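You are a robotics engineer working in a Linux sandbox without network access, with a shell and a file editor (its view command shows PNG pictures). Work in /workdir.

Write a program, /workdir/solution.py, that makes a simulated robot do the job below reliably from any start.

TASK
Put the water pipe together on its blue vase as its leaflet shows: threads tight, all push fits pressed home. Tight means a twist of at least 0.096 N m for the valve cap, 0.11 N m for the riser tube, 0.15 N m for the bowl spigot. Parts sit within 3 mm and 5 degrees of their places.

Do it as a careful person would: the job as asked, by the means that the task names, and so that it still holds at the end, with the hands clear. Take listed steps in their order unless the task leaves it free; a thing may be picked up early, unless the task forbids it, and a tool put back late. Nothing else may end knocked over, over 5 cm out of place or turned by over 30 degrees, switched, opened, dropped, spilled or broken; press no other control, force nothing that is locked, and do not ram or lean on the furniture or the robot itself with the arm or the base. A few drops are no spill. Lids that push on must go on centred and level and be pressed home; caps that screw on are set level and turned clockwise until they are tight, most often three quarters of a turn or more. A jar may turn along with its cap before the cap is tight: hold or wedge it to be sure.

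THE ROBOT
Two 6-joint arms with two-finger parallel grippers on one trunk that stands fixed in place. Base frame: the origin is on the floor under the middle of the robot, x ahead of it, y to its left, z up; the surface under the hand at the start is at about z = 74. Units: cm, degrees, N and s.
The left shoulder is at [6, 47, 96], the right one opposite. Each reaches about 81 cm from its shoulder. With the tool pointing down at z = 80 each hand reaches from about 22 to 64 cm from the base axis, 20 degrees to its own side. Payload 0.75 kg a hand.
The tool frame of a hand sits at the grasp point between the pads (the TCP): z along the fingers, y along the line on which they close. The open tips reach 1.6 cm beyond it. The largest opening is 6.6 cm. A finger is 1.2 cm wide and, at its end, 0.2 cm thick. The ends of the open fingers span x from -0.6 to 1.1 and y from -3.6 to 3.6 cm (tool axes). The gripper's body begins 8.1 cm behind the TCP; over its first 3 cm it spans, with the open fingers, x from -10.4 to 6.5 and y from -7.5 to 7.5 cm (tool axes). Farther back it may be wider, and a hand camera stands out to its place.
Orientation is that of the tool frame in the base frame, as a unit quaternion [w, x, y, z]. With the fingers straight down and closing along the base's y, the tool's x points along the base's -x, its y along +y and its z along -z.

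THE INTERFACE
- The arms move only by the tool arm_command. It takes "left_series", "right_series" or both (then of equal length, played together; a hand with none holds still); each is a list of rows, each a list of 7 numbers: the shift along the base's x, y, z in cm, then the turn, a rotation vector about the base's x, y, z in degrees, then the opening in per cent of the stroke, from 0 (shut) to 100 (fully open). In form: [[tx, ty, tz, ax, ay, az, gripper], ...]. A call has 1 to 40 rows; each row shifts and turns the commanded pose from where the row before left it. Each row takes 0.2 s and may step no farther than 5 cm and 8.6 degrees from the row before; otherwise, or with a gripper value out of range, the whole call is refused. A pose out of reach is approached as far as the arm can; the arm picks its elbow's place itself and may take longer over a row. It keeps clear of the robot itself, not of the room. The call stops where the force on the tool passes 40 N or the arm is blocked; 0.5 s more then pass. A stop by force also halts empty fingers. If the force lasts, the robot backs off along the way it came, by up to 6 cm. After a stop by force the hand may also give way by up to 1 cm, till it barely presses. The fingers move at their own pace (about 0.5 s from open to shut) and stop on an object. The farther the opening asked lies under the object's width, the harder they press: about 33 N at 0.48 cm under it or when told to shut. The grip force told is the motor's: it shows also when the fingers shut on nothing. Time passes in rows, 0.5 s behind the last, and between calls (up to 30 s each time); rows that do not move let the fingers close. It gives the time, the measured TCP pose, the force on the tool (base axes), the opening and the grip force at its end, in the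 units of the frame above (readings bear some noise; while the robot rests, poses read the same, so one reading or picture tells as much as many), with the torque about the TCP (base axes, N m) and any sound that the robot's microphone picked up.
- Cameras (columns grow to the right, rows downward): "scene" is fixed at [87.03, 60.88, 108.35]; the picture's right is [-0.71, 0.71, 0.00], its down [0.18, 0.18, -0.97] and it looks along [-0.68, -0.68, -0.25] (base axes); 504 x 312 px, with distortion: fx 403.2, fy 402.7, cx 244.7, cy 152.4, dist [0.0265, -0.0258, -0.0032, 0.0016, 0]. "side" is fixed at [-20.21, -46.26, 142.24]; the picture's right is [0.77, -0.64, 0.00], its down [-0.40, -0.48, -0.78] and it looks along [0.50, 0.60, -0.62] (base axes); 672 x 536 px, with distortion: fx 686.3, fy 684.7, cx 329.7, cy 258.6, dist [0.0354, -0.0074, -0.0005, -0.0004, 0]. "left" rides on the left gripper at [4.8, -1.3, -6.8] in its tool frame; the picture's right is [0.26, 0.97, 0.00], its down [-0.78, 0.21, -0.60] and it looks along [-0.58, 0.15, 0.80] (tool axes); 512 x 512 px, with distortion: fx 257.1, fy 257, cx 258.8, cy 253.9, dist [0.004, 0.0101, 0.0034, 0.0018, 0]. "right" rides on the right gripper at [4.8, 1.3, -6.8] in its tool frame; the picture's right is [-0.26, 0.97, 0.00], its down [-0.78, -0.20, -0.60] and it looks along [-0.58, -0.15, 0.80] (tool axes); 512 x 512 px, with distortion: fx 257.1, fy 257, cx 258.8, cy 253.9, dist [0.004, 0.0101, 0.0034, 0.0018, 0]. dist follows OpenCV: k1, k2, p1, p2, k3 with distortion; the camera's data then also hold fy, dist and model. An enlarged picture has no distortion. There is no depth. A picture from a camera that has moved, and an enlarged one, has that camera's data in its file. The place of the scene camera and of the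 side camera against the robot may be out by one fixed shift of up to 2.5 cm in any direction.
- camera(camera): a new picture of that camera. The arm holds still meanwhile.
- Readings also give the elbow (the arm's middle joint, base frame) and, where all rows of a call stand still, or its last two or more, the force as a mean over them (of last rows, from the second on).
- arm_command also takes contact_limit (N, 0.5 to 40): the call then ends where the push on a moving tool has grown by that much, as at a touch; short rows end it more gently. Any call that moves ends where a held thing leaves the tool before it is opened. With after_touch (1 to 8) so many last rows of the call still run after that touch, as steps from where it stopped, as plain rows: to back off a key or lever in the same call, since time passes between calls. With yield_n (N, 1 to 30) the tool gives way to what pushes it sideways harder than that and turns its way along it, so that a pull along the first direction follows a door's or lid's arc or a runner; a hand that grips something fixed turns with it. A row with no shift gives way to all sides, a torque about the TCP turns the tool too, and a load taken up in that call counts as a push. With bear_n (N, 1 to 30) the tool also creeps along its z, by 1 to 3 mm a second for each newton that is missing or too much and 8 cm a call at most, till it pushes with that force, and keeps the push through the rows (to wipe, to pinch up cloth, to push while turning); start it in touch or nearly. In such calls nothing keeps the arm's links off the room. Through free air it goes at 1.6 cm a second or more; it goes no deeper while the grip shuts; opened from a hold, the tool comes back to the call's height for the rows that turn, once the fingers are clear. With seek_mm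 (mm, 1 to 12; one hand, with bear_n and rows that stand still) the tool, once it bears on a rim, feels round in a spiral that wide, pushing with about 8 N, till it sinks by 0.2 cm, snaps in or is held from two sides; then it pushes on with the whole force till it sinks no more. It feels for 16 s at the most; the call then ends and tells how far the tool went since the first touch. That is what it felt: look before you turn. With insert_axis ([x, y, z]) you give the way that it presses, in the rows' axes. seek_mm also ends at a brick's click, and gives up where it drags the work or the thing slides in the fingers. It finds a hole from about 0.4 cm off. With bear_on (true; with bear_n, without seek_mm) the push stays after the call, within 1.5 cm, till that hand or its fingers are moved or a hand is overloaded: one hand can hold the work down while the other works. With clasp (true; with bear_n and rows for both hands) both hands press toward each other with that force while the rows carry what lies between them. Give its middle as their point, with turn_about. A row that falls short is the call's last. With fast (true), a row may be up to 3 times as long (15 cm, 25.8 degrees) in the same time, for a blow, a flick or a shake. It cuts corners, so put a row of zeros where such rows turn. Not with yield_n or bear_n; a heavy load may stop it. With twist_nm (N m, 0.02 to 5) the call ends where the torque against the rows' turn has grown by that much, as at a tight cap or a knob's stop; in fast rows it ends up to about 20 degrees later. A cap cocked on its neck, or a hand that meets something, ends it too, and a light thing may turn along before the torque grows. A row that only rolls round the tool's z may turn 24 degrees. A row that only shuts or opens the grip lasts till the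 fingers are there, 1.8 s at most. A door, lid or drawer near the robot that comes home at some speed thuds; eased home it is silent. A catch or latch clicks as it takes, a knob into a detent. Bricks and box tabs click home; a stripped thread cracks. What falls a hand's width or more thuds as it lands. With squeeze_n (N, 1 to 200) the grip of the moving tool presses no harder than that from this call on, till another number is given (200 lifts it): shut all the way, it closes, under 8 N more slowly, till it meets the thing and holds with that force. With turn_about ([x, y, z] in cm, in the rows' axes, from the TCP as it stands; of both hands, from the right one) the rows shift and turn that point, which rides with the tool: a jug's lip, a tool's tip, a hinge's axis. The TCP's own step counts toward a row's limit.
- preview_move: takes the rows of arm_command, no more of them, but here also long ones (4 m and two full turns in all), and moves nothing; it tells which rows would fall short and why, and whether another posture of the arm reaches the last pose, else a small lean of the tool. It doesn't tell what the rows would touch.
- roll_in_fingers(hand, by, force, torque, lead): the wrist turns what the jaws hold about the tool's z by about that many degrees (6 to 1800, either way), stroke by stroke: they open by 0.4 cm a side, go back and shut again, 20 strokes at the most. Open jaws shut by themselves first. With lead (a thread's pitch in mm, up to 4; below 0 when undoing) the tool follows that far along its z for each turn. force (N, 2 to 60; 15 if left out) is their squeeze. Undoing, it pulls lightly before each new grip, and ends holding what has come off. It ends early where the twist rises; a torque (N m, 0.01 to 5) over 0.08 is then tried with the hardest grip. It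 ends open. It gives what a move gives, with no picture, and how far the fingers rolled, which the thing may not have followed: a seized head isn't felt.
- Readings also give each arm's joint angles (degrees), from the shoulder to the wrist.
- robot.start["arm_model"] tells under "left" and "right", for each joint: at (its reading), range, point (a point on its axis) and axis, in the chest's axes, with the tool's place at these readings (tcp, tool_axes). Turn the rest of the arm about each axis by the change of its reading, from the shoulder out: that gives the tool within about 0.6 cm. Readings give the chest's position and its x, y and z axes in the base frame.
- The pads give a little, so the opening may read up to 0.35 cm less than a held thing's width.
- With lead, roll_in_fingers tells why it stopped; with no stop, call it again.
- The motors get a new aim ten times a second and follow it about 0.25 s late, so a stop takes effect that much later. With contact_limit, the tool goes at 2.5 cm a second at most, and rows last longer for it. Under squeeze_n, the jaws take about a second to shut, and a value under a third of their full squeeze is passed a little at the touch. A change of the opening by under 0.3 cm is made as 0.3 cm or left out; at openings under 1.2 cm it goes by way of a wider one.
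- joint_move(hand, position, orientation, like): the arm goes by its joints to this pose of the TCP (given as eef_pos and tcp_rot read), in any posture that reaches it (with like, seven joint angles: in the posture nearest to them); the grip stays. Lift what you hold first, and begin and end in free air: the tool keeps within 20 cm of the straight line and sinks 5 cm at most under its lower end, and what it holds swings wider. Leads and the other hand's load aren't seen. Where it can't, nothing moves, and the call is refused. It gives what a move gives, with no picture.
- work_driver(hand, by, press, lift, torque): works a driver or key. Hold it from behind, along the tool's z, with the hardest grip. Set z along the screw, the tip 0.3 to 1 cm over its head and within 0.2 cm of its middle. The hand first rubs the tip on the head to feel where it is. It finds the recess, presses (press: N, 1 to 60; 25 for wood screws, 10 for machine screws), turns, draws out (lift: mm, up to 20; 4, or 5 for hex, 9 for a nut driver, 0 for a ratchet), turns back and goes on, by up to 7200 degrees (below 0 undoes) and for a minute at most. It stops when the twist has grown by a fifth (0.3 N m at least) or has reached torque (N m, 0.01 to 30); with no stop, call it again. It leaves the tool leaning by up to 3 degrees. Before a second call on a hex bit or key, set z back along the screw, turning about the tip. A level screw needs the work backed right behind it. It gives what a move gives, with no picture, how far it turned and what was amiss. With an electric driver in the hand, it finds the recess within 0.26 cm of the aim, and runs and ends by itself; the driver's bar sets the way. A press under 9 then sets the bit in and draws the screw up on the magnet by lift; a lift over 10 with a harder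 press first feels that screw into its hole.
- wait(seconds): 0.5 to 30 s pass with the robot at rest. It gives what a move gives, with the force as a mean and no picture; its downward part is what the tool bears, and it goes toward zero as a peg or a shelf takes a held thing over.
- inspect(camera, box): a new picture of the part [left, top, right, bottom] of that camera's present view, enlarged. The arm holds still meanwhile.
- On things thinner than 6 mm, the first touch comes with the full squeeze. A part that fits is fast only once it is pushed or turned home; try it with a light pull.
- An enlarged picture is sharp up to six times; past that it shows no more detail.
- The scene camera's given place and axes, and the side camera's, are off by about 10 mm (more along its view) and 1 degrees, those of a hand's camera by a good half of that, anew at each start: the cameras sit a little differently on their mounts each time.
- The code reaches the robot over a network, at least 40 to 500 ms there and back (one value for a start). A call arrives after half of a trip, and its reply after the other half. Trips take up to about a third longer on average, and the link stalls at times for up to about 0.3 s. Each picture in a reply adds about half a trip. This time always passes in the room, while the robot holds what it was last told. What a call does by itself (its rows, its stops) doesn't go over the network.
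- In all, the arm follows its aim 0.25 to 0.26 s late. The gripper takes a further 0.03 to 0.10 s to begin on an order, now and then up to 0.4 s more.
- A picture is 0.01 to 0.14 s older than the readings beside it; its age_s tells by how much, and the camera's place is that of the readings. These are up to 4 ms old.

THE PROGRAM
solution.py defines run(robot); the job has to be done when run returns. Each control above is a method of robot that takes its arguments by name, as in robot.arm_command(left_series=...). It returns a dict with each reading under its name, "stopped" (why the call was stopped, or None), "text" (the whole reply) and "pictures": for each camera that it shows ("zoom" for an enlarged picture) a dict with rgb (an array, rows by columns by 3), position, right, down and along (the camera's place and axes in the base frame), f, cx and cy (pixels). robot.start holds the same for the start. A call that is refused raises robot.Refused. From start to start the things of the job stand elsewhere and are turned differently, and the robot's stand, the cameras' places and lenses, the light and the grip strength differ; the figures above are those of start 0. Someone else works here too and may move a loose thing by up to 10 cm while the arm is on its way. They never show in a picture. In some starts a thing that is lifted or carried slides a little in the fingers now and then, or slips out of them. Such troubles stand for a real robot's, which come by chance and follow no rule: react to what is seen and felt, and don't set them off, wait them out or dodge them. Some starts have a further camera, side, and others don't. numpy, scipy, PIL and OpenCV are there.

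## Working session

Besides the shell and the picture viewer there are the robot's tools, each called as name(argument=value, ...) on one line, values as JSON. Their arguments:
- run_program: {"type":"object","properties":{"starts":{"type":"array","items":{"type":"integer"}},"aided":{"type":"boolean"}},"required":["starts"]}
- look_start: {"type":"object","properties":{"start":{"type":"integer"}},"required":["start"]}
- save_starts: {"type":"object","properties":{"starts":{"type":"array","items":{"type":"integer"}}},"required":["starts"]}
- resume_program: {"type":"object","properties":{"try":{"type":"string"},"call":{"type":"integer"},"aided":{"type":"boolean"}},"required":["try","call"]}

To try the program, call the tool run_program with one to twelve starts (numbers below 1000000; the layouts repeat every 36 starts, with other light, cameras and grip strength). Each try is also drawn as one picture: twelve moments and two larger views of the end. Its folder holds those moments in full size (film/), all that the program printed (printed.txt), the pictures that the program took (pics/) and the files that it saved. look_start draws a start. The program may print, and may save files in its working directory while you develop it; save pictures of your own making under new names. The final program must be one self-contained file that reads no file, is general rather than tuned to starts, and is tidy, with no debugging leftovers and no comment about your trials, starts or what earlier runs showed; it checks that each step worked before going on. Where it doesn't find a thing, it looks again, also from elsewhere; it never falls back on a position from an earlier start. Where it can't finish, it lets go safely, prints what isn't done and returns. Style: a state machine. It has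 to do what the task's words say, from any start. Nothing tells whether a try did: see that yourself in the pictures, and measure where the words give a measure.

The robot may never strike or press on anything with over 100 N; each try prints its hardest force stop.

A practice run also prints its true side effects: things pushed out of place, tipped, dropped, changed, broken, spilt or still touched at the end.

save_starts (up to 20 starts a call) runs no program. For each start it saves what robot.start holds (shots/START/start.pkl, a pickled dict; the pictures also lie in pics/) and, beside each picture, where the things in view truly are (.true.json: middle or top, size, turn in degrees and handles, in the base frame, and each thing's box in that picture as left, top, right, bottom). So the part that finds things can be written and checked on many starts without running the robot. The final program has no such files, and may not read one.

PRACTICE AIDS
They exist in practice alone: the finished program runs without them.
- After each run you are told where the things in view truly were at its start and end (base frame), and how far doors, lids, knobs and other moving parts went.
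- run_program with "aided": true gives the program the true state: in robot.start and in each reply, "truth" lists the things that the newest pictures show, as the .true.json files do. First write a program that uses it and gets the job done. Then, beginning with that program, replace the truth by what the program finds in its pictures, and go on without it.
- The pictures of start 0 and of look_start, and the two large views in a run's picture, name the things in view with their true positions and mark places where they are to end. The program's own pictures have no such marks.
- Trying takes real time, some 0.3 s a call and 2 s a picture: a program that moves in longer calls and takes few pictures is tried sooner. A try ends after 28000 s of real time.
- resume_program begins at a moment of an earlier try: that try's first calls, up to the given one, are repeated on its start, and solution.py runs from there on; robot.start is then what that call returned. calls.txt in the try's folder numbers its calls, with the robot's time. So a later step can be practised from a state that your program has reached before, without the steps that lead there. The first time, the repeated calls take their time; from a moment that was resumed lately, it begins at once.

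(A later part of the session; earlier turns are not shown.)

```bash
cd /workdir/dev; cat src/h_plan.py
```

```text
# ---------------------------------------------------------------- the leaflet's steps, and ways to hold the parts

class Step:
    """A part's seat on the part under it, how far above the seat the two meet, and how it is made fast.

    A push fit is pressed with the fingertips at this (height, opening); a thread needs this torque (N m).
    """

    def __init__(self, name, onto, seat, entry, offset=0.0, stem=0.0, press=None, torque=None, pinch=None):
        self.name, self.onto, self.entry, self.press, self.torque = name, onto, entry, press, torque
        self.mouth, self.pinch = entry + stem, pinch
        self.seat = Pose(p=(offset, 0, seat))


STEPS = [
    Step("white seal", "vase", 8.9, 1.6, press=(2.5, 4.3)),
    Step("hub", "white seal", -6.0, 1.82, stem=6.68, press=(10.6, 2.4)),
    Step("ball", "hub", 10.7, 1.22, -PORT),
    Step("black seal", "hub", 11.11, 1.0, PORT, press=(1.8, 1.6)),
    Step("valve cap", "hub", 10.77, 1.15, -PORT, torque=0.096, pinch=(0.6, 2.58)),
    Step("hose spigot", "black seal", 0.5, 1.3, press=(4.1, 0.0)),
    Step("riser", "hub", 10.78, 0.67, torque=0.11, pinch=(0.45, 2.79)),
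    Step("collar", "riser", 1.5, 6.9),
    Step("bead", "riser", 4.1, 4.3),
    Step("dish", "riser", 7.1, 1.3),
    Step("bowl spigot", "riser", 7.5, 0.9, torque=0.15, pinch=(0.45, 2.7)),
    Step("orange seal", "bowl spigot", 1.3, 1.5, press=(0.79, 2.6)),
    Step("head", "orange seal", 0.79, 1.21, press=(5.2, 4.75)),
    Step("lid", "head", 4.5, 0.7),
]
HUB = STEPS[1]
NUT = Step("riser", "hub", 10.78, 0.67, press=(1.5, 1.7))

# Places to pinch: the point (x, z) on the part, its width there, the slope of the wall (degrees), and how far
# a soft part is squashed to hold it. A cone can only be pinched at its foot (z = 0), with the fingertips on the table.
HOLDS = {
    "vase": [(0, 9.4, 5.27)],
    "white seal": [(2.18, 2.15, 0.95), (1.91, 0.4, 0.43), (0, 2.05, 5.3, 0, 0.7)],
    "hub": [(PORT, 11.55, 2.3), (-PORT, 11.5, 1.78), (4.6, 9.7, 2.4), (-4.6, 9.7, 2.4), (0, 9.8, 5.19), (0, 7.55, 3.38)],
    "ball": [(0, 0.8, 1.2)],
    "black seal": [(0, 1.6, 2.3, 0, 0.16), (0, 0.3, 1.62, 0, 0.16)],
    "valve cap": [(0, 1.4, 2.58), (0, 0.5, 2.58)],
    "hose spigot": [(0, 3.35, 1.34), (0, 1.7, 1.88)],
    "riser": [(0, 3.0, 1.0), (0, 6.6, 1.0), (0, 1.0, 2.79), (0, 0.45, 2.79)],
    "collar": [(0, 0, 3.57)],
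    "bead": [(0, 1.7, 3.8)],
    "dish": [(5.5, 1.05, 0.25, 33)],
    "bowl spigot": [(0, 2.2, 1.58), (0, 0.7, 2.7)],
    "orange seal": [(0, 1.6, 2.35, 0, 0.2), (0, 0.4, 3.19, 0, 0.2)],
    "head": [(0, 4.55, 5.37), (0, 0.9, 3.57)],
    "lid": [(0, 2.8, 1.77), (0, 0.8, 5.6)],
}
AMPLE, SCANT = 1.5, 0.9
SPINS = [Pose(rot(EZ * spin)) for spin in range(0, 360, 15)]
# The far corners (x, y toward the middle, z) of the boxes that the robot keeps clear round its trunk and a shoulder.
TRUNK = np.array([[17.7, 99.0, 85.3], [15.0, -33.0, 92.0]])
PARK = np.array([10.0, -25.0, 105.0, 0.0, 100.0, 0.0])


class Grip:
    """The tool's pose in a part's frame, the part's width there, and the openings that let it in and hold it."""

    rank, low = 0.0, False

    def __init__(self, pose, width, play, closing=0.0):
        self.pose, self.width, self.opening, self.closing = pose, width, min(width + play, Arm.STROKE), closing

    @classmethod
    def on(cls, R, play, x, z, width, slope=0, squash=None):
        R = rot(EY * slope) @ R
        grip = cls(Pose(R, [x, 0, z] - R @ PINCH), width, play, width - squash if squash else 0.0)
        if z == 0:
            corner = [PINCH[0] - np.clip(1.4 * R[2, 0], -0.35, 0.35), 0, TIP]
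            grip.pose, grip.low = Pose(R, (0.13 + 0.2 * abs(R[2, 0])) * EZ - R @ corner), True
        return grip

    def at(self, pose):
        return Grip(pose @ self.pose, self.width, self.opening - self.width)

    def gap(self, body):
        """The least gap to the part's own points as the hand comes in and the fingers begin to close."""
        stages = [(back, hand_balls(self.opening)) for back in (0, 0.7, 1.5, 3)] + [(0, hand_balls(self.width + 0.7))]
        return min((body.query(backed(self.pose, back) @ balls[:, :3])[0] - balls[:, 3]).min() for back, balls in stages)


@functools.lru_cache(None)
def grips(name, play, shallow=False):
    """The grips on a part, each ranked by its place and by the play that the open fingers leave.

    Shallow grips, with the very tips and in finer steps, are for parts that can barely be reached.
    """
    body, found = cKDTree(SHAPES[name].surface(0.15)[0]), []
    for rank, hold in enumerate(HOLDS[name]):
        spins = range(0, 360, 30) if name == "hub" else (90, -90) if hold[0] else (0,)
        for spin, tilt in itertools.product(spins, range(-168, 181, 4 if shallow else 12)):
            grip = Grip.on(tool_axes(spin, tilt), play, *hold)
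            grip.pose = backed(grip.pose, 0.22 * (shallow and not grip.low))
            if grip.gap(body) > 0.21:
                grip.rank = rank * (0.3 if name == "hub" else 1.5) + 5 * (AMPLE - play)
                found.append(grip)
    return found


def alike(name, pose):
    """The poses that are the same to a thing as this one."""
    if not SHAPES[name].round:
        return [pose]
    plain = Pose(rot(EZ * heading(pose.axis)) @ rot(EY * angle(pose.axis, EZ)), pose.p)
    if abs(pose.axis[2]) > 0.7:
        return [plain @ spin for spin in SPINS]
    return [plain @ Pose(rot(EZ * (side + spin))) for side in (0, 180) for spin in (-45, -36, *range(-30, 31, 5), 36, 45)]


def backed(tool, distance):
    return tool.shifted(-distance * tool.axis)


# ---------------------------------------------------------------- planning postures and routes

@functools.lru_cache(60)
def hand_balls(width):
    """Balls (x, y, z, radius) that cover the hand at this opening."""
    half = [(x, width / 2 + 0.08 + 0.27 * h, TIP - h, 0.08 + 0.17 * h) for h in (0.1, 0.6, 1.2, 2.0, 3.0, 4.2)
            for x in np.linspace(-0.1 - 0.25 * h, 0.76 + 0.08 * h, 3)]
    half += [(x, width / 2 + 1.5, z, 1.15) for x in (-1.7, 0, 1.7) for z in (-4.4, -6.2)]
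    half += [(x, y, -8.5, 2.0) for x in (-1.1, 1.1) for y in (1.2, 3.7, 6.2)]
    half += [(4.9, 1.1, -7.5, 2.3), (-5.5, 0.5, -12, 3.2), (-8.2, 0.5, -12, 3.2)]
    return np.vstack([half, np.multiply(half, [1, -1, 1, 1]), [(0, 0, z, 4.0) for z in (-12.5, -16, -19.5)]])


def arm_balls(tool, q, balls):
    """The middles and radii of the balls round the hand and the forearm, for a stack of postures."""
    R, tcp, elbow, wrist, _ = tool.model.chain(q)
    forearm = elbow[:, None] + (wrist - elbow)[:, None] * np.linspace(0.2, 0.9, 7)[:, None]
    middles = np.concatenate([balls[:, :3] @ R.transpose(0, 2, 1) + tcp[:, None], forearm], 1)
    return tool.base.local @ middles, np.r_[balls[:, 3], np.full(7, 3.8)]


def cloud(name, pose):
    shape = SHAPES[name]
    return pose @ shape.surface(0.4 if shape.radius < 15 else 1.2)[0]


class Space:
    """The room that an arm has among the things and the furniture."""

    def __init__(self, world, arm, floor, *unless):
        self.world, self.arm, self.tool, self.floor = world, arm, arm.tool, floor
        things = [thing for thing in world.things.values() if thing.known or thing.base.name == "vase" and thing.sightings]
        points = [cloud(thing.name, thing.pose) for thing in things if thing not in (*unless, arm.held)]
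        self.tree = cKDTree(np.vstack([*points, np.zeros((1, 3))]), balanced_tree=False)
        self.clutter = world.chart.away(world.chart.clutter())

    def balls(self):
        """The balls round the hand as it is now, and round what it holds."""
        hand = hand_balls(round(max(self.arm.width, self.arm.opening), 1))
        if not self.arm.held:
            return hand
        load = self.arm.held.local @ self.arm.held.shape.surface(1.0)[0]
        return np.vstack([hand, np.c_[load, np.full(len(load), 0.2)]])

    def gaps(self, q, balls):
        """For each posture, the least gap between the arm and the room."""
        points, radii = arm_balls(self.tool, q, balls)
        z = points[..., 2]
        things = np.minimum(self.tree.query(points, distance_upper_bound=6.5)[0], 6.5)
        as_read = arm_balls(self.tool, q - self.tool.errors[0], balls)[0]
        trunk = norm(np.maximum((self.tool.base.local.inv @ as_read)[:, :, None] * [1, self.tool.model.side, 1] - TRUNK, 0),
                     axis=-1).min(-1)
        clutter = np.hypot(self.world.chart.read(self.clutter, points), np.maximum(z - TABLE - 3, 0))
        floor = z - self.floor - radii
        return np.min([things - radii, trunk - radii, floor + 0.5, 4 * floor - 0.3, np.maximum(clutter - radii, 0.25)], (0, 2))

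    def apart(self, q, balls):
        """For each posture, the least gap to the other arm, where it is and where it is about to be."""
        other = self.arm.other
        theirs, sizes = arm_balls(other.tool, np.array([other.tool.q, *other.claims]), hand_balls(round(other.width)))
        points, radii = arm_balls(self.tool, q, balls)
        distance, nearest = cKDTree(theirs.reshape(-1, 3)).query(points, 3)
        return (distance - sizes[nearest % len(sizes)] - radii[:, None]).min((1, 2))

    def strain(self, q, room):
        """What a posture costs for being near a joint's limit, a straight wrist or a straight arm."""
        cost = 10 / (abs(room) + 1.5) + 4 * np.exp(-(q[:, 4] / 14) ** 2) + (q[:, 3] / 80) ** 2 + (q[:, 5] / 160) ** 4
        straight = 10 * np.exp((math.degrees(self.tool.model.crank) + 10 - q[:, 2]) / 14)
        return np.where(room > 0, cost + straight, np.inf)

    def rate(self, tools, opening, rise):
        """What it costs to work at each of these tool poses, to back away from it and to rise from it."""
        R, p = np.array([tool.R for tool in tools]), np.array([tool.p for tool in tools])
        there = self.tool.solve(R, p)
        solved = [there] + [self.tool.solve(R, p + shift, there[0]) for shift in (-2 * R[..., 2], -5 * R[..., 2], rise * EZ)]
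        cost = np.max([self.strain(q, room) for q, room in solved], 0)
        for failed in self.arm.failures:
            cost += 4 * np.exp(-norm(p - failed.p, axis=1) / 3 - norm(R - failed.R, axis=(1, 2)) ** 2)
        gap = np.full(len(tools), 1.8)
        for q, _ in solved:
            some = np.isfinite(cost) & (gap > 0.08)
            gap[some] = np.minimum(gap[some], self.gaps(q[some], hand_balls(round(opening, 1))))
        return np.where(gap > 0.08, cost + 1.2 / np.maximum(gap, 0.08), np.inf)

    def route(self, goal, margin):
        """Postures that lead to the goal and, away from their ends, keep a margin to everything; or None."""
        start, balls, random = self.tool.q, self.balls(), np.random.default_rng(int(10 * margin))
        nodes = [start, goal]
        for q in (start, goal):
            pose = self.tool.at(q)
            aside = random.uniform([-0.4, -0.4, 1], [0.4, 0.4, 1], (8, 3)) * random.uniform(3, 20, (8, 1))
            for shift in (4 * EZ, 9 * EZ, 15 * EZ, -6 * pose.axis, -12 * pose.axis, *aside):
                raised, room = self.tool.solve(pose.R, pose.p + shift, q)
                nodes += [raised] * int(room > 0)
        for share, back, bend in random.uniform([-0.2, 5, -10], [1.2, 50, 35], (30, 3)):
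            between = start + (goal - start) * np.clip(share + random.normal(0, 0.2, 6), 0, 1)
            nodes.append(np.clip(between + [0, -back, bend, 0, (back - bend) / 2, 0], *(self.tool.model.limits + [6, -6]).T))
        nodes = np.array(nodes)
        ends = np.minimum(self.gaps(nodes[:2], balls), self.apart(nodes[:2], balls) - 1)
        tips = self.tool.model.chain(nodes[:2])[1]

        def clear(a, b):
            q = np.linspace(a, b, int(abs(b - a) @ [1.0, 1.0, 0.8, 0.3, 0.4, 0.2] / (margin + 0.5)) + 3)
            need = (ends - 0.25 + 0.07 * margin * norm(self.tool.model.chain(q)[1][:, None] - tips, axis=-1)).min(1)
            return (np.minimum(self.gaps(q, balls), self.apart(q, balls) - 1) >= np.minimum(need, margin)).all()

        lengths = norm((nodes[:, None] - nodes) * [1, 1, 1, 0.6, 0.6, 0.4], axis=-1) + 6
        tried = set()
        while True:
            before = dijkstra(lengths, indices=0, return_predecessors=True)[1]
            if before[1] < 0:
                return None
            path = [1]
            while path[0]:
                path.insert(0, before[path[0]])
            for edge in set(zip(path, path[1:])) - tried:
                tried.add(edge)
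                lengths[edge] *= clear(*nodes[list(edge)])
            if all(lengths[edge] for edge in zip(path, path[1:])):
                return nodes[path[1:]]

    def viewpoint(self, points, distances, slopes, worth):
        """The posture from which the camera best sees these points; worth(sight, distance) rates a line of sight."""
        target, gaze = points.mean(0), swing([-0.2, 0, 1], EZ)
        lines = list(itertools.product(range(0, 360, 15), slopes))
        R = np.array([tool_axes(azimuth, 90 - slope) for azimuth, slope in lines])
        line, roll, distance = np.array(list(itertools.product(range(len(lines)), range(5), distances))).T
        sight = R[line, :, 2]
        R = R[line] @ turns(2, np.radians(60.0 * (roll - 2))) @ gaze
        eyes = target - sight * distance[:, None]
        q, room = self.tool.solve(R, eyes - R @ self.tool.mount.p)
        cost = 0.5 * self.strain(q, room - 2) + norm(q - self.tool.q, axis=1) / 150 - worth(sight, distance)
        other, balls = self.arm.other, self.balls()
        screens = [(shape, other.tool.pose) for shape in (HAND, *fingers(round(other.width, 2)))]
        screens += [(thing.shape, thing.pose) for thing in self.world.known()]

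        @functools.lru_cache(None)
        def hidden_share(k):
            eye = Pose(p=eyes[line == k][0]).inv
            near = [(shape, eye @ pose) for shape, pose in screens if in_line(
                SHAPES["white seal"], eye @ Pose(p=target), shape, eye @ pose)]
            return hidden(eye @ points, near).mean()

        best = np.inf, None
        for i in np.argsort(cost):
            if cost[i] >= best[0] - 1.0:
                break
            total = cost[i] + 5 * hidden_share(line[i])
            if total < best[0] and self.apart(q[[i]], balls)[0] > 3 and self.gaps(q[[i]], balls)[0] > 2.2:
                best = total, q[i]
        return best[1]

    def ways(self, choice, poses, rise, balance=None):
        """For each grip of a choice that will do, the best of these poses of a part at which to take it or to let it go.

        A heavy part pivots in the fingers if its point of balance lies far to the side of the line on which they close.
        """
        found, up = [], np.array([pose.R[2] for pose in poses])
        for grip in choice:
            lean = up @ grip.pose.R
            askew = abs(lean[:, 1]) - abs(grip.pose.R[2, 1])
            some = np.flatnonzero((lean[:, 2] < 0.25) & (askew < 0.75))
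            if len(some):
                cost = self.rate([poses[i] @ grip.pose for i in some], grip.opening, rise) + grip.rank / 2
                cost += np.degrees(np.arccos(np.minimum(-lean[some, 2], 1))) / 30 + 5 * abs(askew[some])
                if balance is not None:
                    cost += (up[some] @ cross(balance - grip.pose @ PINCH, grip.pose.R[:, 1]) / 2) ** 6
                found.append(Way(cost.min(), self.arm, grip, poses[some[cost.argmin()]]))
        return sorted((way for way in found if way.cost < np.inf), key=first)


Way = collections.namedtuple("Way", "cost arm grip pose")


class Errand:
    """An arm takes a part at one pose and brings it to another, where the other arm's errand may begin."""

    def __init__(self, thing, pick, put, onward=None):
        self.thing, self.arm, self.grip, self.start, self.goal = thing, pick.arm, pick.grip, pick.pose, put.pose
        self.onward, self.cost = onward, pick.cost + put.cost + (onward.cost + 2 if onward else 0)


def hands_gap(one, other):
    """The room between two hands as they come to these grips and close, less an allowance that grows toward the wrists."""
    balls = [np.vstack([hand_balls(grip.width), hand_balls(grip.opening), hand_balls(grip.opening) - [0, 0, 2, 0]])
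             for grip in (one, other)]
    sizes = [each[:, 3] + 0.08 * (TIP - each[:, 2]) for each in balls]
    return (cdist(one.pose @ balls[0][:, :3], other.pose @ balls[1][:, :3]) - sizes[0][:, None] - sizes[1]).min()


@functools.lru_cache(4000)
def spin_between(name, giver, taker):
    """The turn of a part about its axis that leaves most room between two hands with these grips, or None."""
    gap, spin = max(((hands_gap(giver, taker.at(spin)), spin) for spin in SPINS[::3 if SHAPES[name].round else 24]), key=first)
    return spin if gap > 0.25 else None


def meeting(thing, spaces, pick, put):
    """The errand in which one hand passes a part to the other in free air, or None."""
    spin = spin_between(thing.name, pick.grip, put.grip)
    if spin is None:
        return None
    tools = {pick.arm: pick.grip.pose, put.arm: spin @ put.grip.pose}
    facing = swing(tools[pick.arm].axis - tools[put.arm].axis, put.arm.model.shoulder - pick.arm.model.shoulder)
    R = np.array([rot([pitch, 0, yaw]) @ rot(EY * roll) @ facing
                  for pitch, yaw, roll in itertools.product((-20, 0, 20), (-25, 0, 25), range(0, 360, 20))])
    spots = np.array(list(itertools.product((27, 35, 43), (-20, -10, 0, 10, 20), (TABLE + 12, TABLE + 20))), float)
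    R, spots = np.tile(R, (len(spots), 1, 1)), np.repeat(spots, len(R), 0)
    p, cost, postures = spots - R @ thing.pivot, (spots[:, 2] - TABLE) / 12, {}
    for arm, tool in tools.items():
        postures[arm], room = arm.tool.solve(R @ tool.R, p + R @ tool.p)
        cost = cost + spaces[arm].strain(postures[arm], room - 6)
    for i in np.argsort(cost)[:min(60, (cost < 12).sum())]:
        poses = Pose(R[i], p[i]), Pose(R[i], p[i]) @ spin
        if spaces[pick.arm].tree.query(cloud(thing.name, poses[0]), distance_upper_bound=3)[0].min() > 3:
            give, take = (Way(spaces[way.arm].rate([pose @ way.grip.pose], way.grip.opening, 0)[0] / 2, way.arm, way.grip, pose)
                          for way, pose in zip((pick, put), poses))
            if give.cost + take.cost < cost[i] / 2 + 1.5:
                return Errand(thing, pick, give, Errand(thing, take, put))
    return None
```

```bash
cd /workdir/dev; cat src/i_look.py src/j_errands.py
```

```text
# ---------------------------------------------------------------- getting about and looking round

COLOURED = ("blue", "clay", "green", "orange", "wood", "brass", "red")
GREY = ("white", "black", "steel")
WORK_MIDDLE = np.array([40.0, 0.0, TABLE])
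BOXES = ([128, 0, 384, 256], [0, 0, 256, 256], [256, 0, 512, 256])
POINTERS = ("hub", "black seal", "valve cap")


def verdict(checks):
    """True if any of these checks saw its thing, else False if any missed it in plain view, else None."""
    return max((bool(check) for check in checks if check is not None), default=None)


class Crew:
    """The two arms, which keep out of each other's way and lend each other their eyes."""

    def __init__(self, robot):
        self.world = World(robot)
        self.arms, self.things, self.chart = self.world.arms, self.world.things, self.world.chart
        self.floor, self.todo = TABLE + 15, list(STEPS)

    @property
    def newest(self):
        """The part that is being fitted; those fitted before it move only with the vase."""
        return self.things[self.todo[0].name] if self.todo else None

    def seat(self, step):
        """The pose in which a part is home; once the hub is in, it is turned as the hub is."""
        pose, hub = self.things[step.onto].pose @ step.seat, self.things["hub"]
        return spun_like(pose, hub.pose) if hub.base.name == "vase" else pose

    def space(self, arm, *unless):
        return Space(self.world, arm, self.floor, *unless)

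    def travel(self, arm, goal):
        """Takes an arm to a posture round all that is known to be in the way."""
        for attempt, margin in enumerate((2.0, 1.8, 1.2, 0.7)):
            route = self.space(arm).route(goal, margin)
            if route is not None:
                arm.move(route, 3.0 if arm.held else 4.0)
                if abs(arm.tool.q - goal).max() < 6:
                    return
            elif attempt == 0 and goal is not PARK and not arm.other.busy:
                self.park(arm.other)
        raise Trouble(f"the {arm.hand} arm found no clear way")

    def park(self, arm):
        arm.claims = arm.other.claims = []
        self.travel(arm, PARK)

    def approach(self, arm, pose, *later):
        """Takes the tool to a pose, with the other arm clear of that and of the poses that are to follow."""
        near = arm.tool.solve(later[-1].R, later[-1].p)[0]
        postures = np.array([arm.tool.solve(each.R, each.p, near)[0] for each in (pose, *later)])
        space, arm.other.claims = self.space(arm), []
        if not arm.other.busy and space.apart(postures, space.balls()).min() < 2.5:
            self.park(arm.other)
        self.travel(arm, postures[0])
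        arm.claims = list(postures)

    def calibrate(self, arm):
        """Learns where the hand's camera sits, from pictures of the fingers at two openings."""
        for opening in (3.0, Arm.STROKE):
            arm.set_fingers(opening)
            shot = Shot(self.world, arm, [120, 120, 400, 400])
            fit = shot.match(arm.tool, fingers(round(arm.width, 2))[0])
            if fit.score > 0.3:
                shot.absorb(arm.tool, fit)

    def hope(self, wanted, near):
        """Rates the chart's squares as places of missing things: near a point, or among the other parts."""
        leads = [thing.middle for thing in self.world.known() if thing.name not in FIXTURES and thing.trust > SURE]
        middle = np.mean([*leads, WORK_MIDDLE], 0) if near is None else near
        hope = np.exp(-norm((self.chart.spots - middle)[..., :2] / ([28, 40] if near is None else 14), axis=-1) ** (
            2 if near is None else 1))
        hope *= np.clip(self.chart.away(self.chart.clutter()) / 8, 0.05, 1)
        if self.things["leaflet"].known:
            behind = self.things["leaflet"].pose.inv @ self.chart.spots
            hope *= (behind[..., 0] < -8) | (abs(behind[..., 1]) > 21)
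        for thing in map(self.things.get, wanted):
            if 0 < thing.trust <= SURE:
                hope += 6 * (norm((self.chart.spots - thing.middle)[..., :2], axis=-1) < 6)
        return hope

    def search(self, wanted, views, near=None):
        """Looks over the table, from one place after another, until the wanted things are found."""
        self.chart.searched[:] = 0
        sights = [EZ]
        for count in range(views):
            if all(self.things[name].trust > SURE for name in wanted):
                break
            promise = ndimage.gaussian_filter(self.hope(wanted, near) * 0.4 ** self.chart.searched, 7, mode="constant")
            spot = self.chart.spots[np.unravel_index(promise.argmax(), promise.shape)]
            self.chart.searched += norm(self.chart.spots - spot, axis=-1) < 9
            arm = min(self.arms, key=lambda arm: norm(spot - arm.model.shoulder))
            ring = spot + np.array([4 * level(azimuth) + EZ for azimuth in range(0, 360, 45)])
            if norm((arm.other.tool.pose.p - spot)[:2]) < 32:
                self.park(arm.other)
            arm.spread()
            arm.other.claims = []
            q = self.space(arm).viewpoint(ring, (30, 34, 40), (50, 62, 74, 86), lambda sight, distance: (
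                -3 * sight[:, 2] - distance / 10 - (sight @ np.transpose(sights)).max(1) ** 9))
            if q is not None:
                self.travel(arm, q)
                sights.append(unit(spot - arm.tool.camera.pose.p))
                self.sweep(arm, near is not None or count > 7)

    def sweep(self, arm, fallen):
        self.world.relax()
        shots = [Shot(self.world, arm, box) for box in BOXES]
        for shot in shots:
            self.world.review(shot)
            self.world.scan(shot, COLOURED, fallen)
        if self.floor > TABLE:
            self.world.seek_leaflet(arm)
        for shot in shots:
            self.world.scan(shot, GREY, fallen)
        for shot in shots:
            self.chart.add(shot)

    def pipe(self):
        """The vase and the parts that are fast on it, those that show most clearly first."""
        parts = [thing for thing in self.world.known() if thing.base.name == "vase" and thing is not self.newest]
        return sorted(parts, key=lambda part: (PAINT[part.name] == "steel", -part.shape.radius))

    def look(self, arm, thing, margin=1.0):
        """Checks a thing in a close picture."""
        shot = Shot(self.world, arm, arm.box_round(thing.middle, thing.shape.radius + margin))
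        return self.world.check(shot, thing, thing if thing is self.newest else thing.base)

    def look_at_pipe(self, arm, point=None, radius=None):
        """Checks the pipe and then the newest part, in a picture of one place or of it all; gives both verdicts."""
        vase = self.things["vase"]
        if point is None:
            top = self.seat(self.todo[0]) @ self.newest.pivot
            point, radius = (vase.middle + top) / 2, max(norm(vase.middle - top) / 2 + 3, 8)
        shot = Shot(self.world, arm, arm.box_round(point, radius))
        fits = {part.name: self.world.check(shot, part, None if part.name in ("hose spigot", "riser", "dish") else vase, 0.45)
                for part in self.pipe() if part.name == self.todo[0].onto or part.name != "ball" and shot.shows(part.middle)}
        seen = verdict(fits.values()) if verdict(map(fits.get, POINTERS)) is not False else False
        return seen, self.world.check(shot, self.newest, self.newest)

    def make_sure(self, arm, thing, insist=True):
        """Checks that a thing is where it is believed to be, if need be through the other hand's camera."""
        seen = self.look(arm, thing)
        if not seen and (insist or seen is False):
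            if not arm.other.busy:
                self.watch(arm.other, thing, arm.tool)
            if not self.look(arm.other, thing):
                lost = thing if thing is self.newest else thing.base
                lost.trust = SURE if lost.parent or lost.name == "vase" else 0.0
                raise Trouble(f"the {thing.name} was not seen where it should be")

    def find_again(self, thing):
        """Looks for a thing near its place in a hand or on the pipe, and then over the table."""
        placed = thing.parent or thing.name == "vase"
        if not ((placed or thing.middle[2] > TABLE + 7) and self.find_near(thing)):
            thing.trust *= not placed
            self.search([thing.name], 10, thing.middle)
            if not thing.known or thing.name == "vase" and not self.find_near(thing):
                thing.trust = min(thing.trust, SURE)
                raise Trouble(f"the {thing.name} was not found")
        thing.trust = max(thing.trust, SURE + 0.01)
        self.world.settle(self.things["vase"])
        for arm in self.arms:
            if arm.held and arm.held.parent is not arm.tool:
                arm.held = None

    def find_near(self, thing):
        """Looks from one side after another, ever more widely, round the place where a thing is believed to be."""
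        arm = min((arm for arm in self.arms if not arm.held), key=lambda arm: norm(thing.middle - arm.model.shoulder))
        pointers, sights = [part for part in self.pipe() if part.name in POINTERS and part.base is thing], []
        for share in (1, 3, 7) if thing.name == "vase" else (1, 2, 3):
            thing.jostle(0.7 if thing is arm.other.held else share)
            sights.append(self.watch(arm, thing, arm.tool, thing.middle + 8 * bool(pointers) * EZ, sights))
            if thing is arm.other.held:
                pairs = itertools.product(range(-96, 97, 12), [0] if thing.shape.round else range(-72, 73, 12))
                found = self.find_turn(arm, thing, [thing], PINCH, [rot(EY * a) @ rot(thing.local.axis * b) for a, b in pairs])
            else:
                fit = self.look(arm, thing, 1 + share)
                found = fit and fit.score > 0.45 and (not pointers or self.find_turn(
                    arm, thing, pointers, thing.middle + 9 * EZ, [rot(EZ * turn) for turn in range(0, 360, 10)]))
            if found:
                return True
        return False

    def find_turn(self, arm, thing, parts, point, rotations):
        """Tries these rotations of a thing, about a point of what bears it, against a picture of its parts."""
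        start, middle = thing.local, thing.pose @ thing.local.inv @ point
        shot = Shot(self.world, arm, arm.box_round(middle, 1.3 * thing.shape.radius + 1))
        inward, blockers = shot.camera.pose.inv, shot.blockers(*(part.shape for part in parts), SHAPES["hose spigot"])

        def agreement(R, closely=False):
            thing.local = start.turned(R, point)
            return sum(shot.match(part, part.shape).score if closely else
                       search(shot.view, part.shape, inward @ part.pose, 0.7, blockers)[0][0] for part in parts)

        thing.jostle(0.7)
        likely = [np.eye(3)] + sorted(rotations, key=agreement, reverse=True)[:5]
        agreement(max(likely, key=functools.partial(agreement, closely=True)))
        found = any([self.world.check(shot, part, least=0.47) for part in parts])
        if not found:
            thing.local = start
        return found

    def face_leaflet(self):
        """Looks at the leaflet from far enough off to see both of its ends."""
        leaflet = self.things["leaflet"]
        spot = leaflet.middle if leaflet.known else WORK_MIDDLE + [30, 0, 12]
        arm = min(self.arms, key=lambda arm: norm(spot - arm.model.shoulder))
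        self.park(arm.other)
        q = self.space(arm).viewpoint(spot[None] - 2 * EX, (42, 48, 54), (15, 25, 35), lambda sight, distance: (
            5 * sight[:, 0] + distance / 10))
        if q is not None:
            self.travel(arm, q)
            leaflet.trust /= 2
            self.world.seek_leaflet(arm)

    def watch(self, arm, thing, reference, point=None, shunned=()):
        """Takes an arm to where its camera tells most about how a thing lies against another; gives its line of sight."""
        point, radius = thing.middle if point is None else point, min(thing.shape.radius, 2.0)
        doubt = self.world.doubt_between(thing, reference, point)[:3, :3] + 0.02 ** 2 * np.eye(3)

        def worth(sight, distance):
            along = sight[:, :, None] * sight[:, None]
            gain = (along / 0.012 ** 2 + (np.eye(3) - along) / 0.0015 ** 2) / distance[:, None, None] ** 2
            left = np.trace(np.linalg.inv(np.linalg.inv(doubt) + gain), axis1=1, axis2=2)
            return -np.log(left) - distance / 12 - sum(4 * np.exp(6 * (sight @ old - 1)) for old in shunned)

        ring = point + np.array([radius * level(azimuth) + z * EZ for azimuth in range(0, 360, 45) for z in (-0.7, 0.7)])
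        arm.spread()
        arm.claims = []
        views = ((26, 32), (30, 45)) if thing.name == "vase" else ((15, 19, 24, 31), (12, 24, 38))
        q = self.space(arm).viewpoint(ring, *views, worth)
        if q is not None:
            self.travel(arm, q)
        return unit(point - arm.tool.camera.pose.p)


# ---------------------------------------------------------------- choosing places and errands

def footprint(thing):
    return norm((thing.pose @ thing.shape.corners - thing.middle)[:, :2], axis=1).max()


def lift(thing):
    """How far a part has to rise before it is free; a raised one may stand in or round something."""
    raised = thing.middle[2] > TABLE + 5 and thing.name != "vase"
    return max([4.5] + [step.mouth + 2 for step in STEPS if raised and step.name == thing.name])


class Planner(Crew):
    def loose(self):
        return [thing for thing in self.world.known() if not thing.parent and thing.name not in FIXTURES + ("vase",)]

    def distances(self, things):
        """For each square of the chart, the level distance to the nearest of these things."""
        points = np.vstack([cloud(thing.name, thing.pose) for thing in things] + [np.zeros((1, 3))])
        return cKDTree(np.unique(points[:, :2].round(1), axis=0)).query(self.chart.spots[..., :2])[0]

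    def free_table(self):
        """For each square, how far the table round it is known to be free of all but the kit's own parts."""
        fixtures = self.distances([thing for thing in self.world.known() if thing.name in FIXTURES])
        return np.minimum(np.minimum(fixtures, self.chart.away(self.chart.clutter()) + 1), self.inside + 3)

    def fence(self):
        """Notes the area within which the parts lay; things are only ever put down there."""
        points = np.vstack([cloud(thing.name, thing.pose) for thing in self.loose() + [self.things["vase"]]])
        sides = ConvexHull(points[:, :2]).equations
        self.inside = -(self.chart.spots[..., :2] @ sides[:, :2].T + sides[:, 2]).max(-1)

    def spans(self, spots):
        """The level distances of spots from the nearer shoulder and from the farther one."""
        return np.sort([norm((spots - arm.model.shoulder)[..., :2], axis=-1) for arm in self.arms], 0)

    def awkwardness(self, spots):
        """How badly the pipe would stand at these spots for one arm to work from above while the other watches."""
        near, far = self.spans(spots)
        return 3 * np.maximum(near - 49.5, 0) + np.maximum(38 - near, 0) + 0.4 * np.maximum(far - 68, 0) + np.maximum(
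            28 - spots[..., 0], 0)

    def best_site(self):
        vase = self.things["vase"]
        cost = self.awkwardness(self.chart.spots) + 0.05 * norm(self.chart.spots - vase.pose.p, axis=-1)
        cost += 10 * np.maximum(7.5 - self.free_table(), 0)
        for name, room in (("rack", 9), ("leaflet", 10)):
            cost += np.maximum(room - self.distances([self.things[name]] * self.things[name].known), 0)
        for thing in self.loose():
            distance = self.distances([thing])
            cost += (2.5 + 3 * (thing.name in ("hub", "dish"))) * (distance < 7.0) + 0.7 * (distance < 9)
        return self.chart.spots[np.unravel_index(cost.argmin(), cost.shape)]

    def holder(self, thing):
        return next((arm for arm in self.arms if arm.held is thing), None)

    def picks(self, thing, *unless):
        """The ways to take a part from where it is, or else the way in which it is held."""
        arm = self.holder(thing)
        if arm:
            return [Way(0.0, arm, Grip(thing.local.inv, arm.width, 1.1), thing.pose)]
        spaces, found = [self.space(arm, thing, *unless) for arm in self.arms], []
        for play, shallow in ((AMPLE, False), (SCANT, False), (SCANT, True)):
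            if sum(shallow or way.cost < 10 for way in found) < 3:
                found += [way for space in spaces for way in space.ways(
                    grips(thing.name, play, shallow), alike(thing.name, thing.pose), lift(thing), BALANCE.get(thing.name))]
        return found

    def errand_to(self, thing, picks, goals, rise):
        """The best errand that brings a part to one of some poses, from which it can rise so far, or None."""
        spaces = {arm: self.space(arm, thing) for arm in self.arms}
        errands, place = [], (goals, rise, BALANCE.get(thing.name))
        for arm in self.arms:
            own = {pick.grip: pick for pick in picks if pick.arm is arm}
            errands += [Errand(thing, own[put.grip], put) for put in spaces[arm].ways(own, *place)]
        best = min(errands, key=price, default=None)
        if not picks or thing.name == "vase" or best and best.cost < min(map(price, picks)) + 9:
            return best
        puts = [put for arm in {pick.arm.other for pick in picks} for put in spaces[arm].ways(grips(thing.name, AMPLE), *place)]
        pairs = sorted(((pick.cost + put.cost, pick, put) for pick in picks for put in puts if pick.arm is not put.arm), key=first)
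        relays = (meeting(thing, spaces, pick, put) for cost, pick, put in pairs[:400] if not best or cost + 5 < best.cost)
        return min([*errands, *itertools.islice(filter(None, relays), 3)], key=price, default=None)

    def fitting(self, step):
        thing = self.things[step.name]
        return self.errand_to(thing, self.picks(thing), [self.seat(step) @ spin for spin in SPINS], step.mouth + 2)

    def clearing(self, thing, *shunned):
        """The errand that takes a part to a free place away from some spots, or None."""
        picks, rest = self.picks(thing), resting(thing.name, thing.pose)
        others = self.distances([other for other in self.loose() + [self.things["vase"]] if other is not thing])
        room = np.min([others, self.free_table(), *(norm(self.chart.spots - spot, axis=-1) - 8.5 for spot in shunned)], 0)
        cost = 12 / np.clip(room - footprint(thing), 0.01, 4.0) + (np.maximum(self.spans(self.chart.spots)[0] - 50, 0) / 4) ** 2
        cost += norm(self.chart.spots - thing.middle, axis=-1) / 15
        for _ in range(8):
            spot = self.chart.spots[np.unravel_index(cost.argmin(), cost.shape)]
            if cost.min() > 40:
                break
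            cost[norm(self.chart.spots - spot, axis=-1) < 4] = np.inf
            moved = rest.shifted((spot - rest @ thing.pivot) * [1, 1, 0])
            errand = self.errand_to(thing, picks, [moved.turned(spin.R, spot) for spin in SPINS], 4.0)
            if errand:
                return errand
        return None

    def easing(self, thing):
        """The errand that brings a part to a handier place, or else takes away a neighbour that hems it in."""
        errand = self.clearing(thing, thing.middle)
        near = sorted(self.loose(), key=lambda other: norm(other.middle - thing.middle) - other.shape.radius)
        for other in [other for other in near if other is not thing][:3]:
            if not errand and not self.holder(thing) and self.picks(thing, other):
                errand = self.clearing(other, thing.middle)
        return errand

    def over(self, step, z, opening, *unless):
        """For each arm, the tool's poses straight over a seat, in clockwise order, and what each of them costs."""
        ways = [spin @ Pose(tool_axes(0), [PINCH[0], 0, z + TIP]) for spin in SPINS]
        for arm in self.arms:
            tools = [self.seat(step) @ way for way in ways]
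            order = np.argsort([arm.model.side * arm.tool.solve(tool.R, tool.p)[0][5] for tool in tools])
            space = self.space(arm, self.things[step.name], *unless)
            yield arm, [ways[i] for i in order], space.rate([tools[i].shifted(0.3 * EZ) for i in order], opening, 4.0)

    def skew(self):
        """How far the pipe has to turn clockwise for its hose port to face the farther arm, which is to hold it there."""
        hub = self.things["hub"]
        return wrap(heading(hub.pose.R[:, 0]) - heading(max((arm.model.shoulder - hub.middle for arm in self.arms), key=norm)))

    def turning(self, step):
        """The best way for one hand to turn a part while the other holds the hub, as (cost, arc, hold)."""
        hub, (z, width), found = self.things["hub"], step.pinch, [(np.inf, None, None)]
        uncapped = [grip for grip in grips("hub", AMPLE) if grip.width > 2]
        for arm, ways, costs in self.over(step, z, width + SCANT):
            sweep = [Grip(self.seat(step) @ way, width, SCANT) for way in ways]
            for hold in self.space(arm.other, hub).ways(uncapped, [hub.pose], 0.0) if costs.min() < np.inf else ():
                free = [cost < costs.min() + 4 and hands_gap(hold.grip.at(hub.pose), grip) > 0.25 for cost, grip in zip(costs, sweep)]
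                found += [(costs[run].mean() + hold.cost / 2 + 40 / (len(ways[run]) - 1), ways[run], hold)
                          for run, in ndimage.find_objects(ndimage.label(free)[0]) if len(ways[run]) > 2]
        return min(found, key=first)
```

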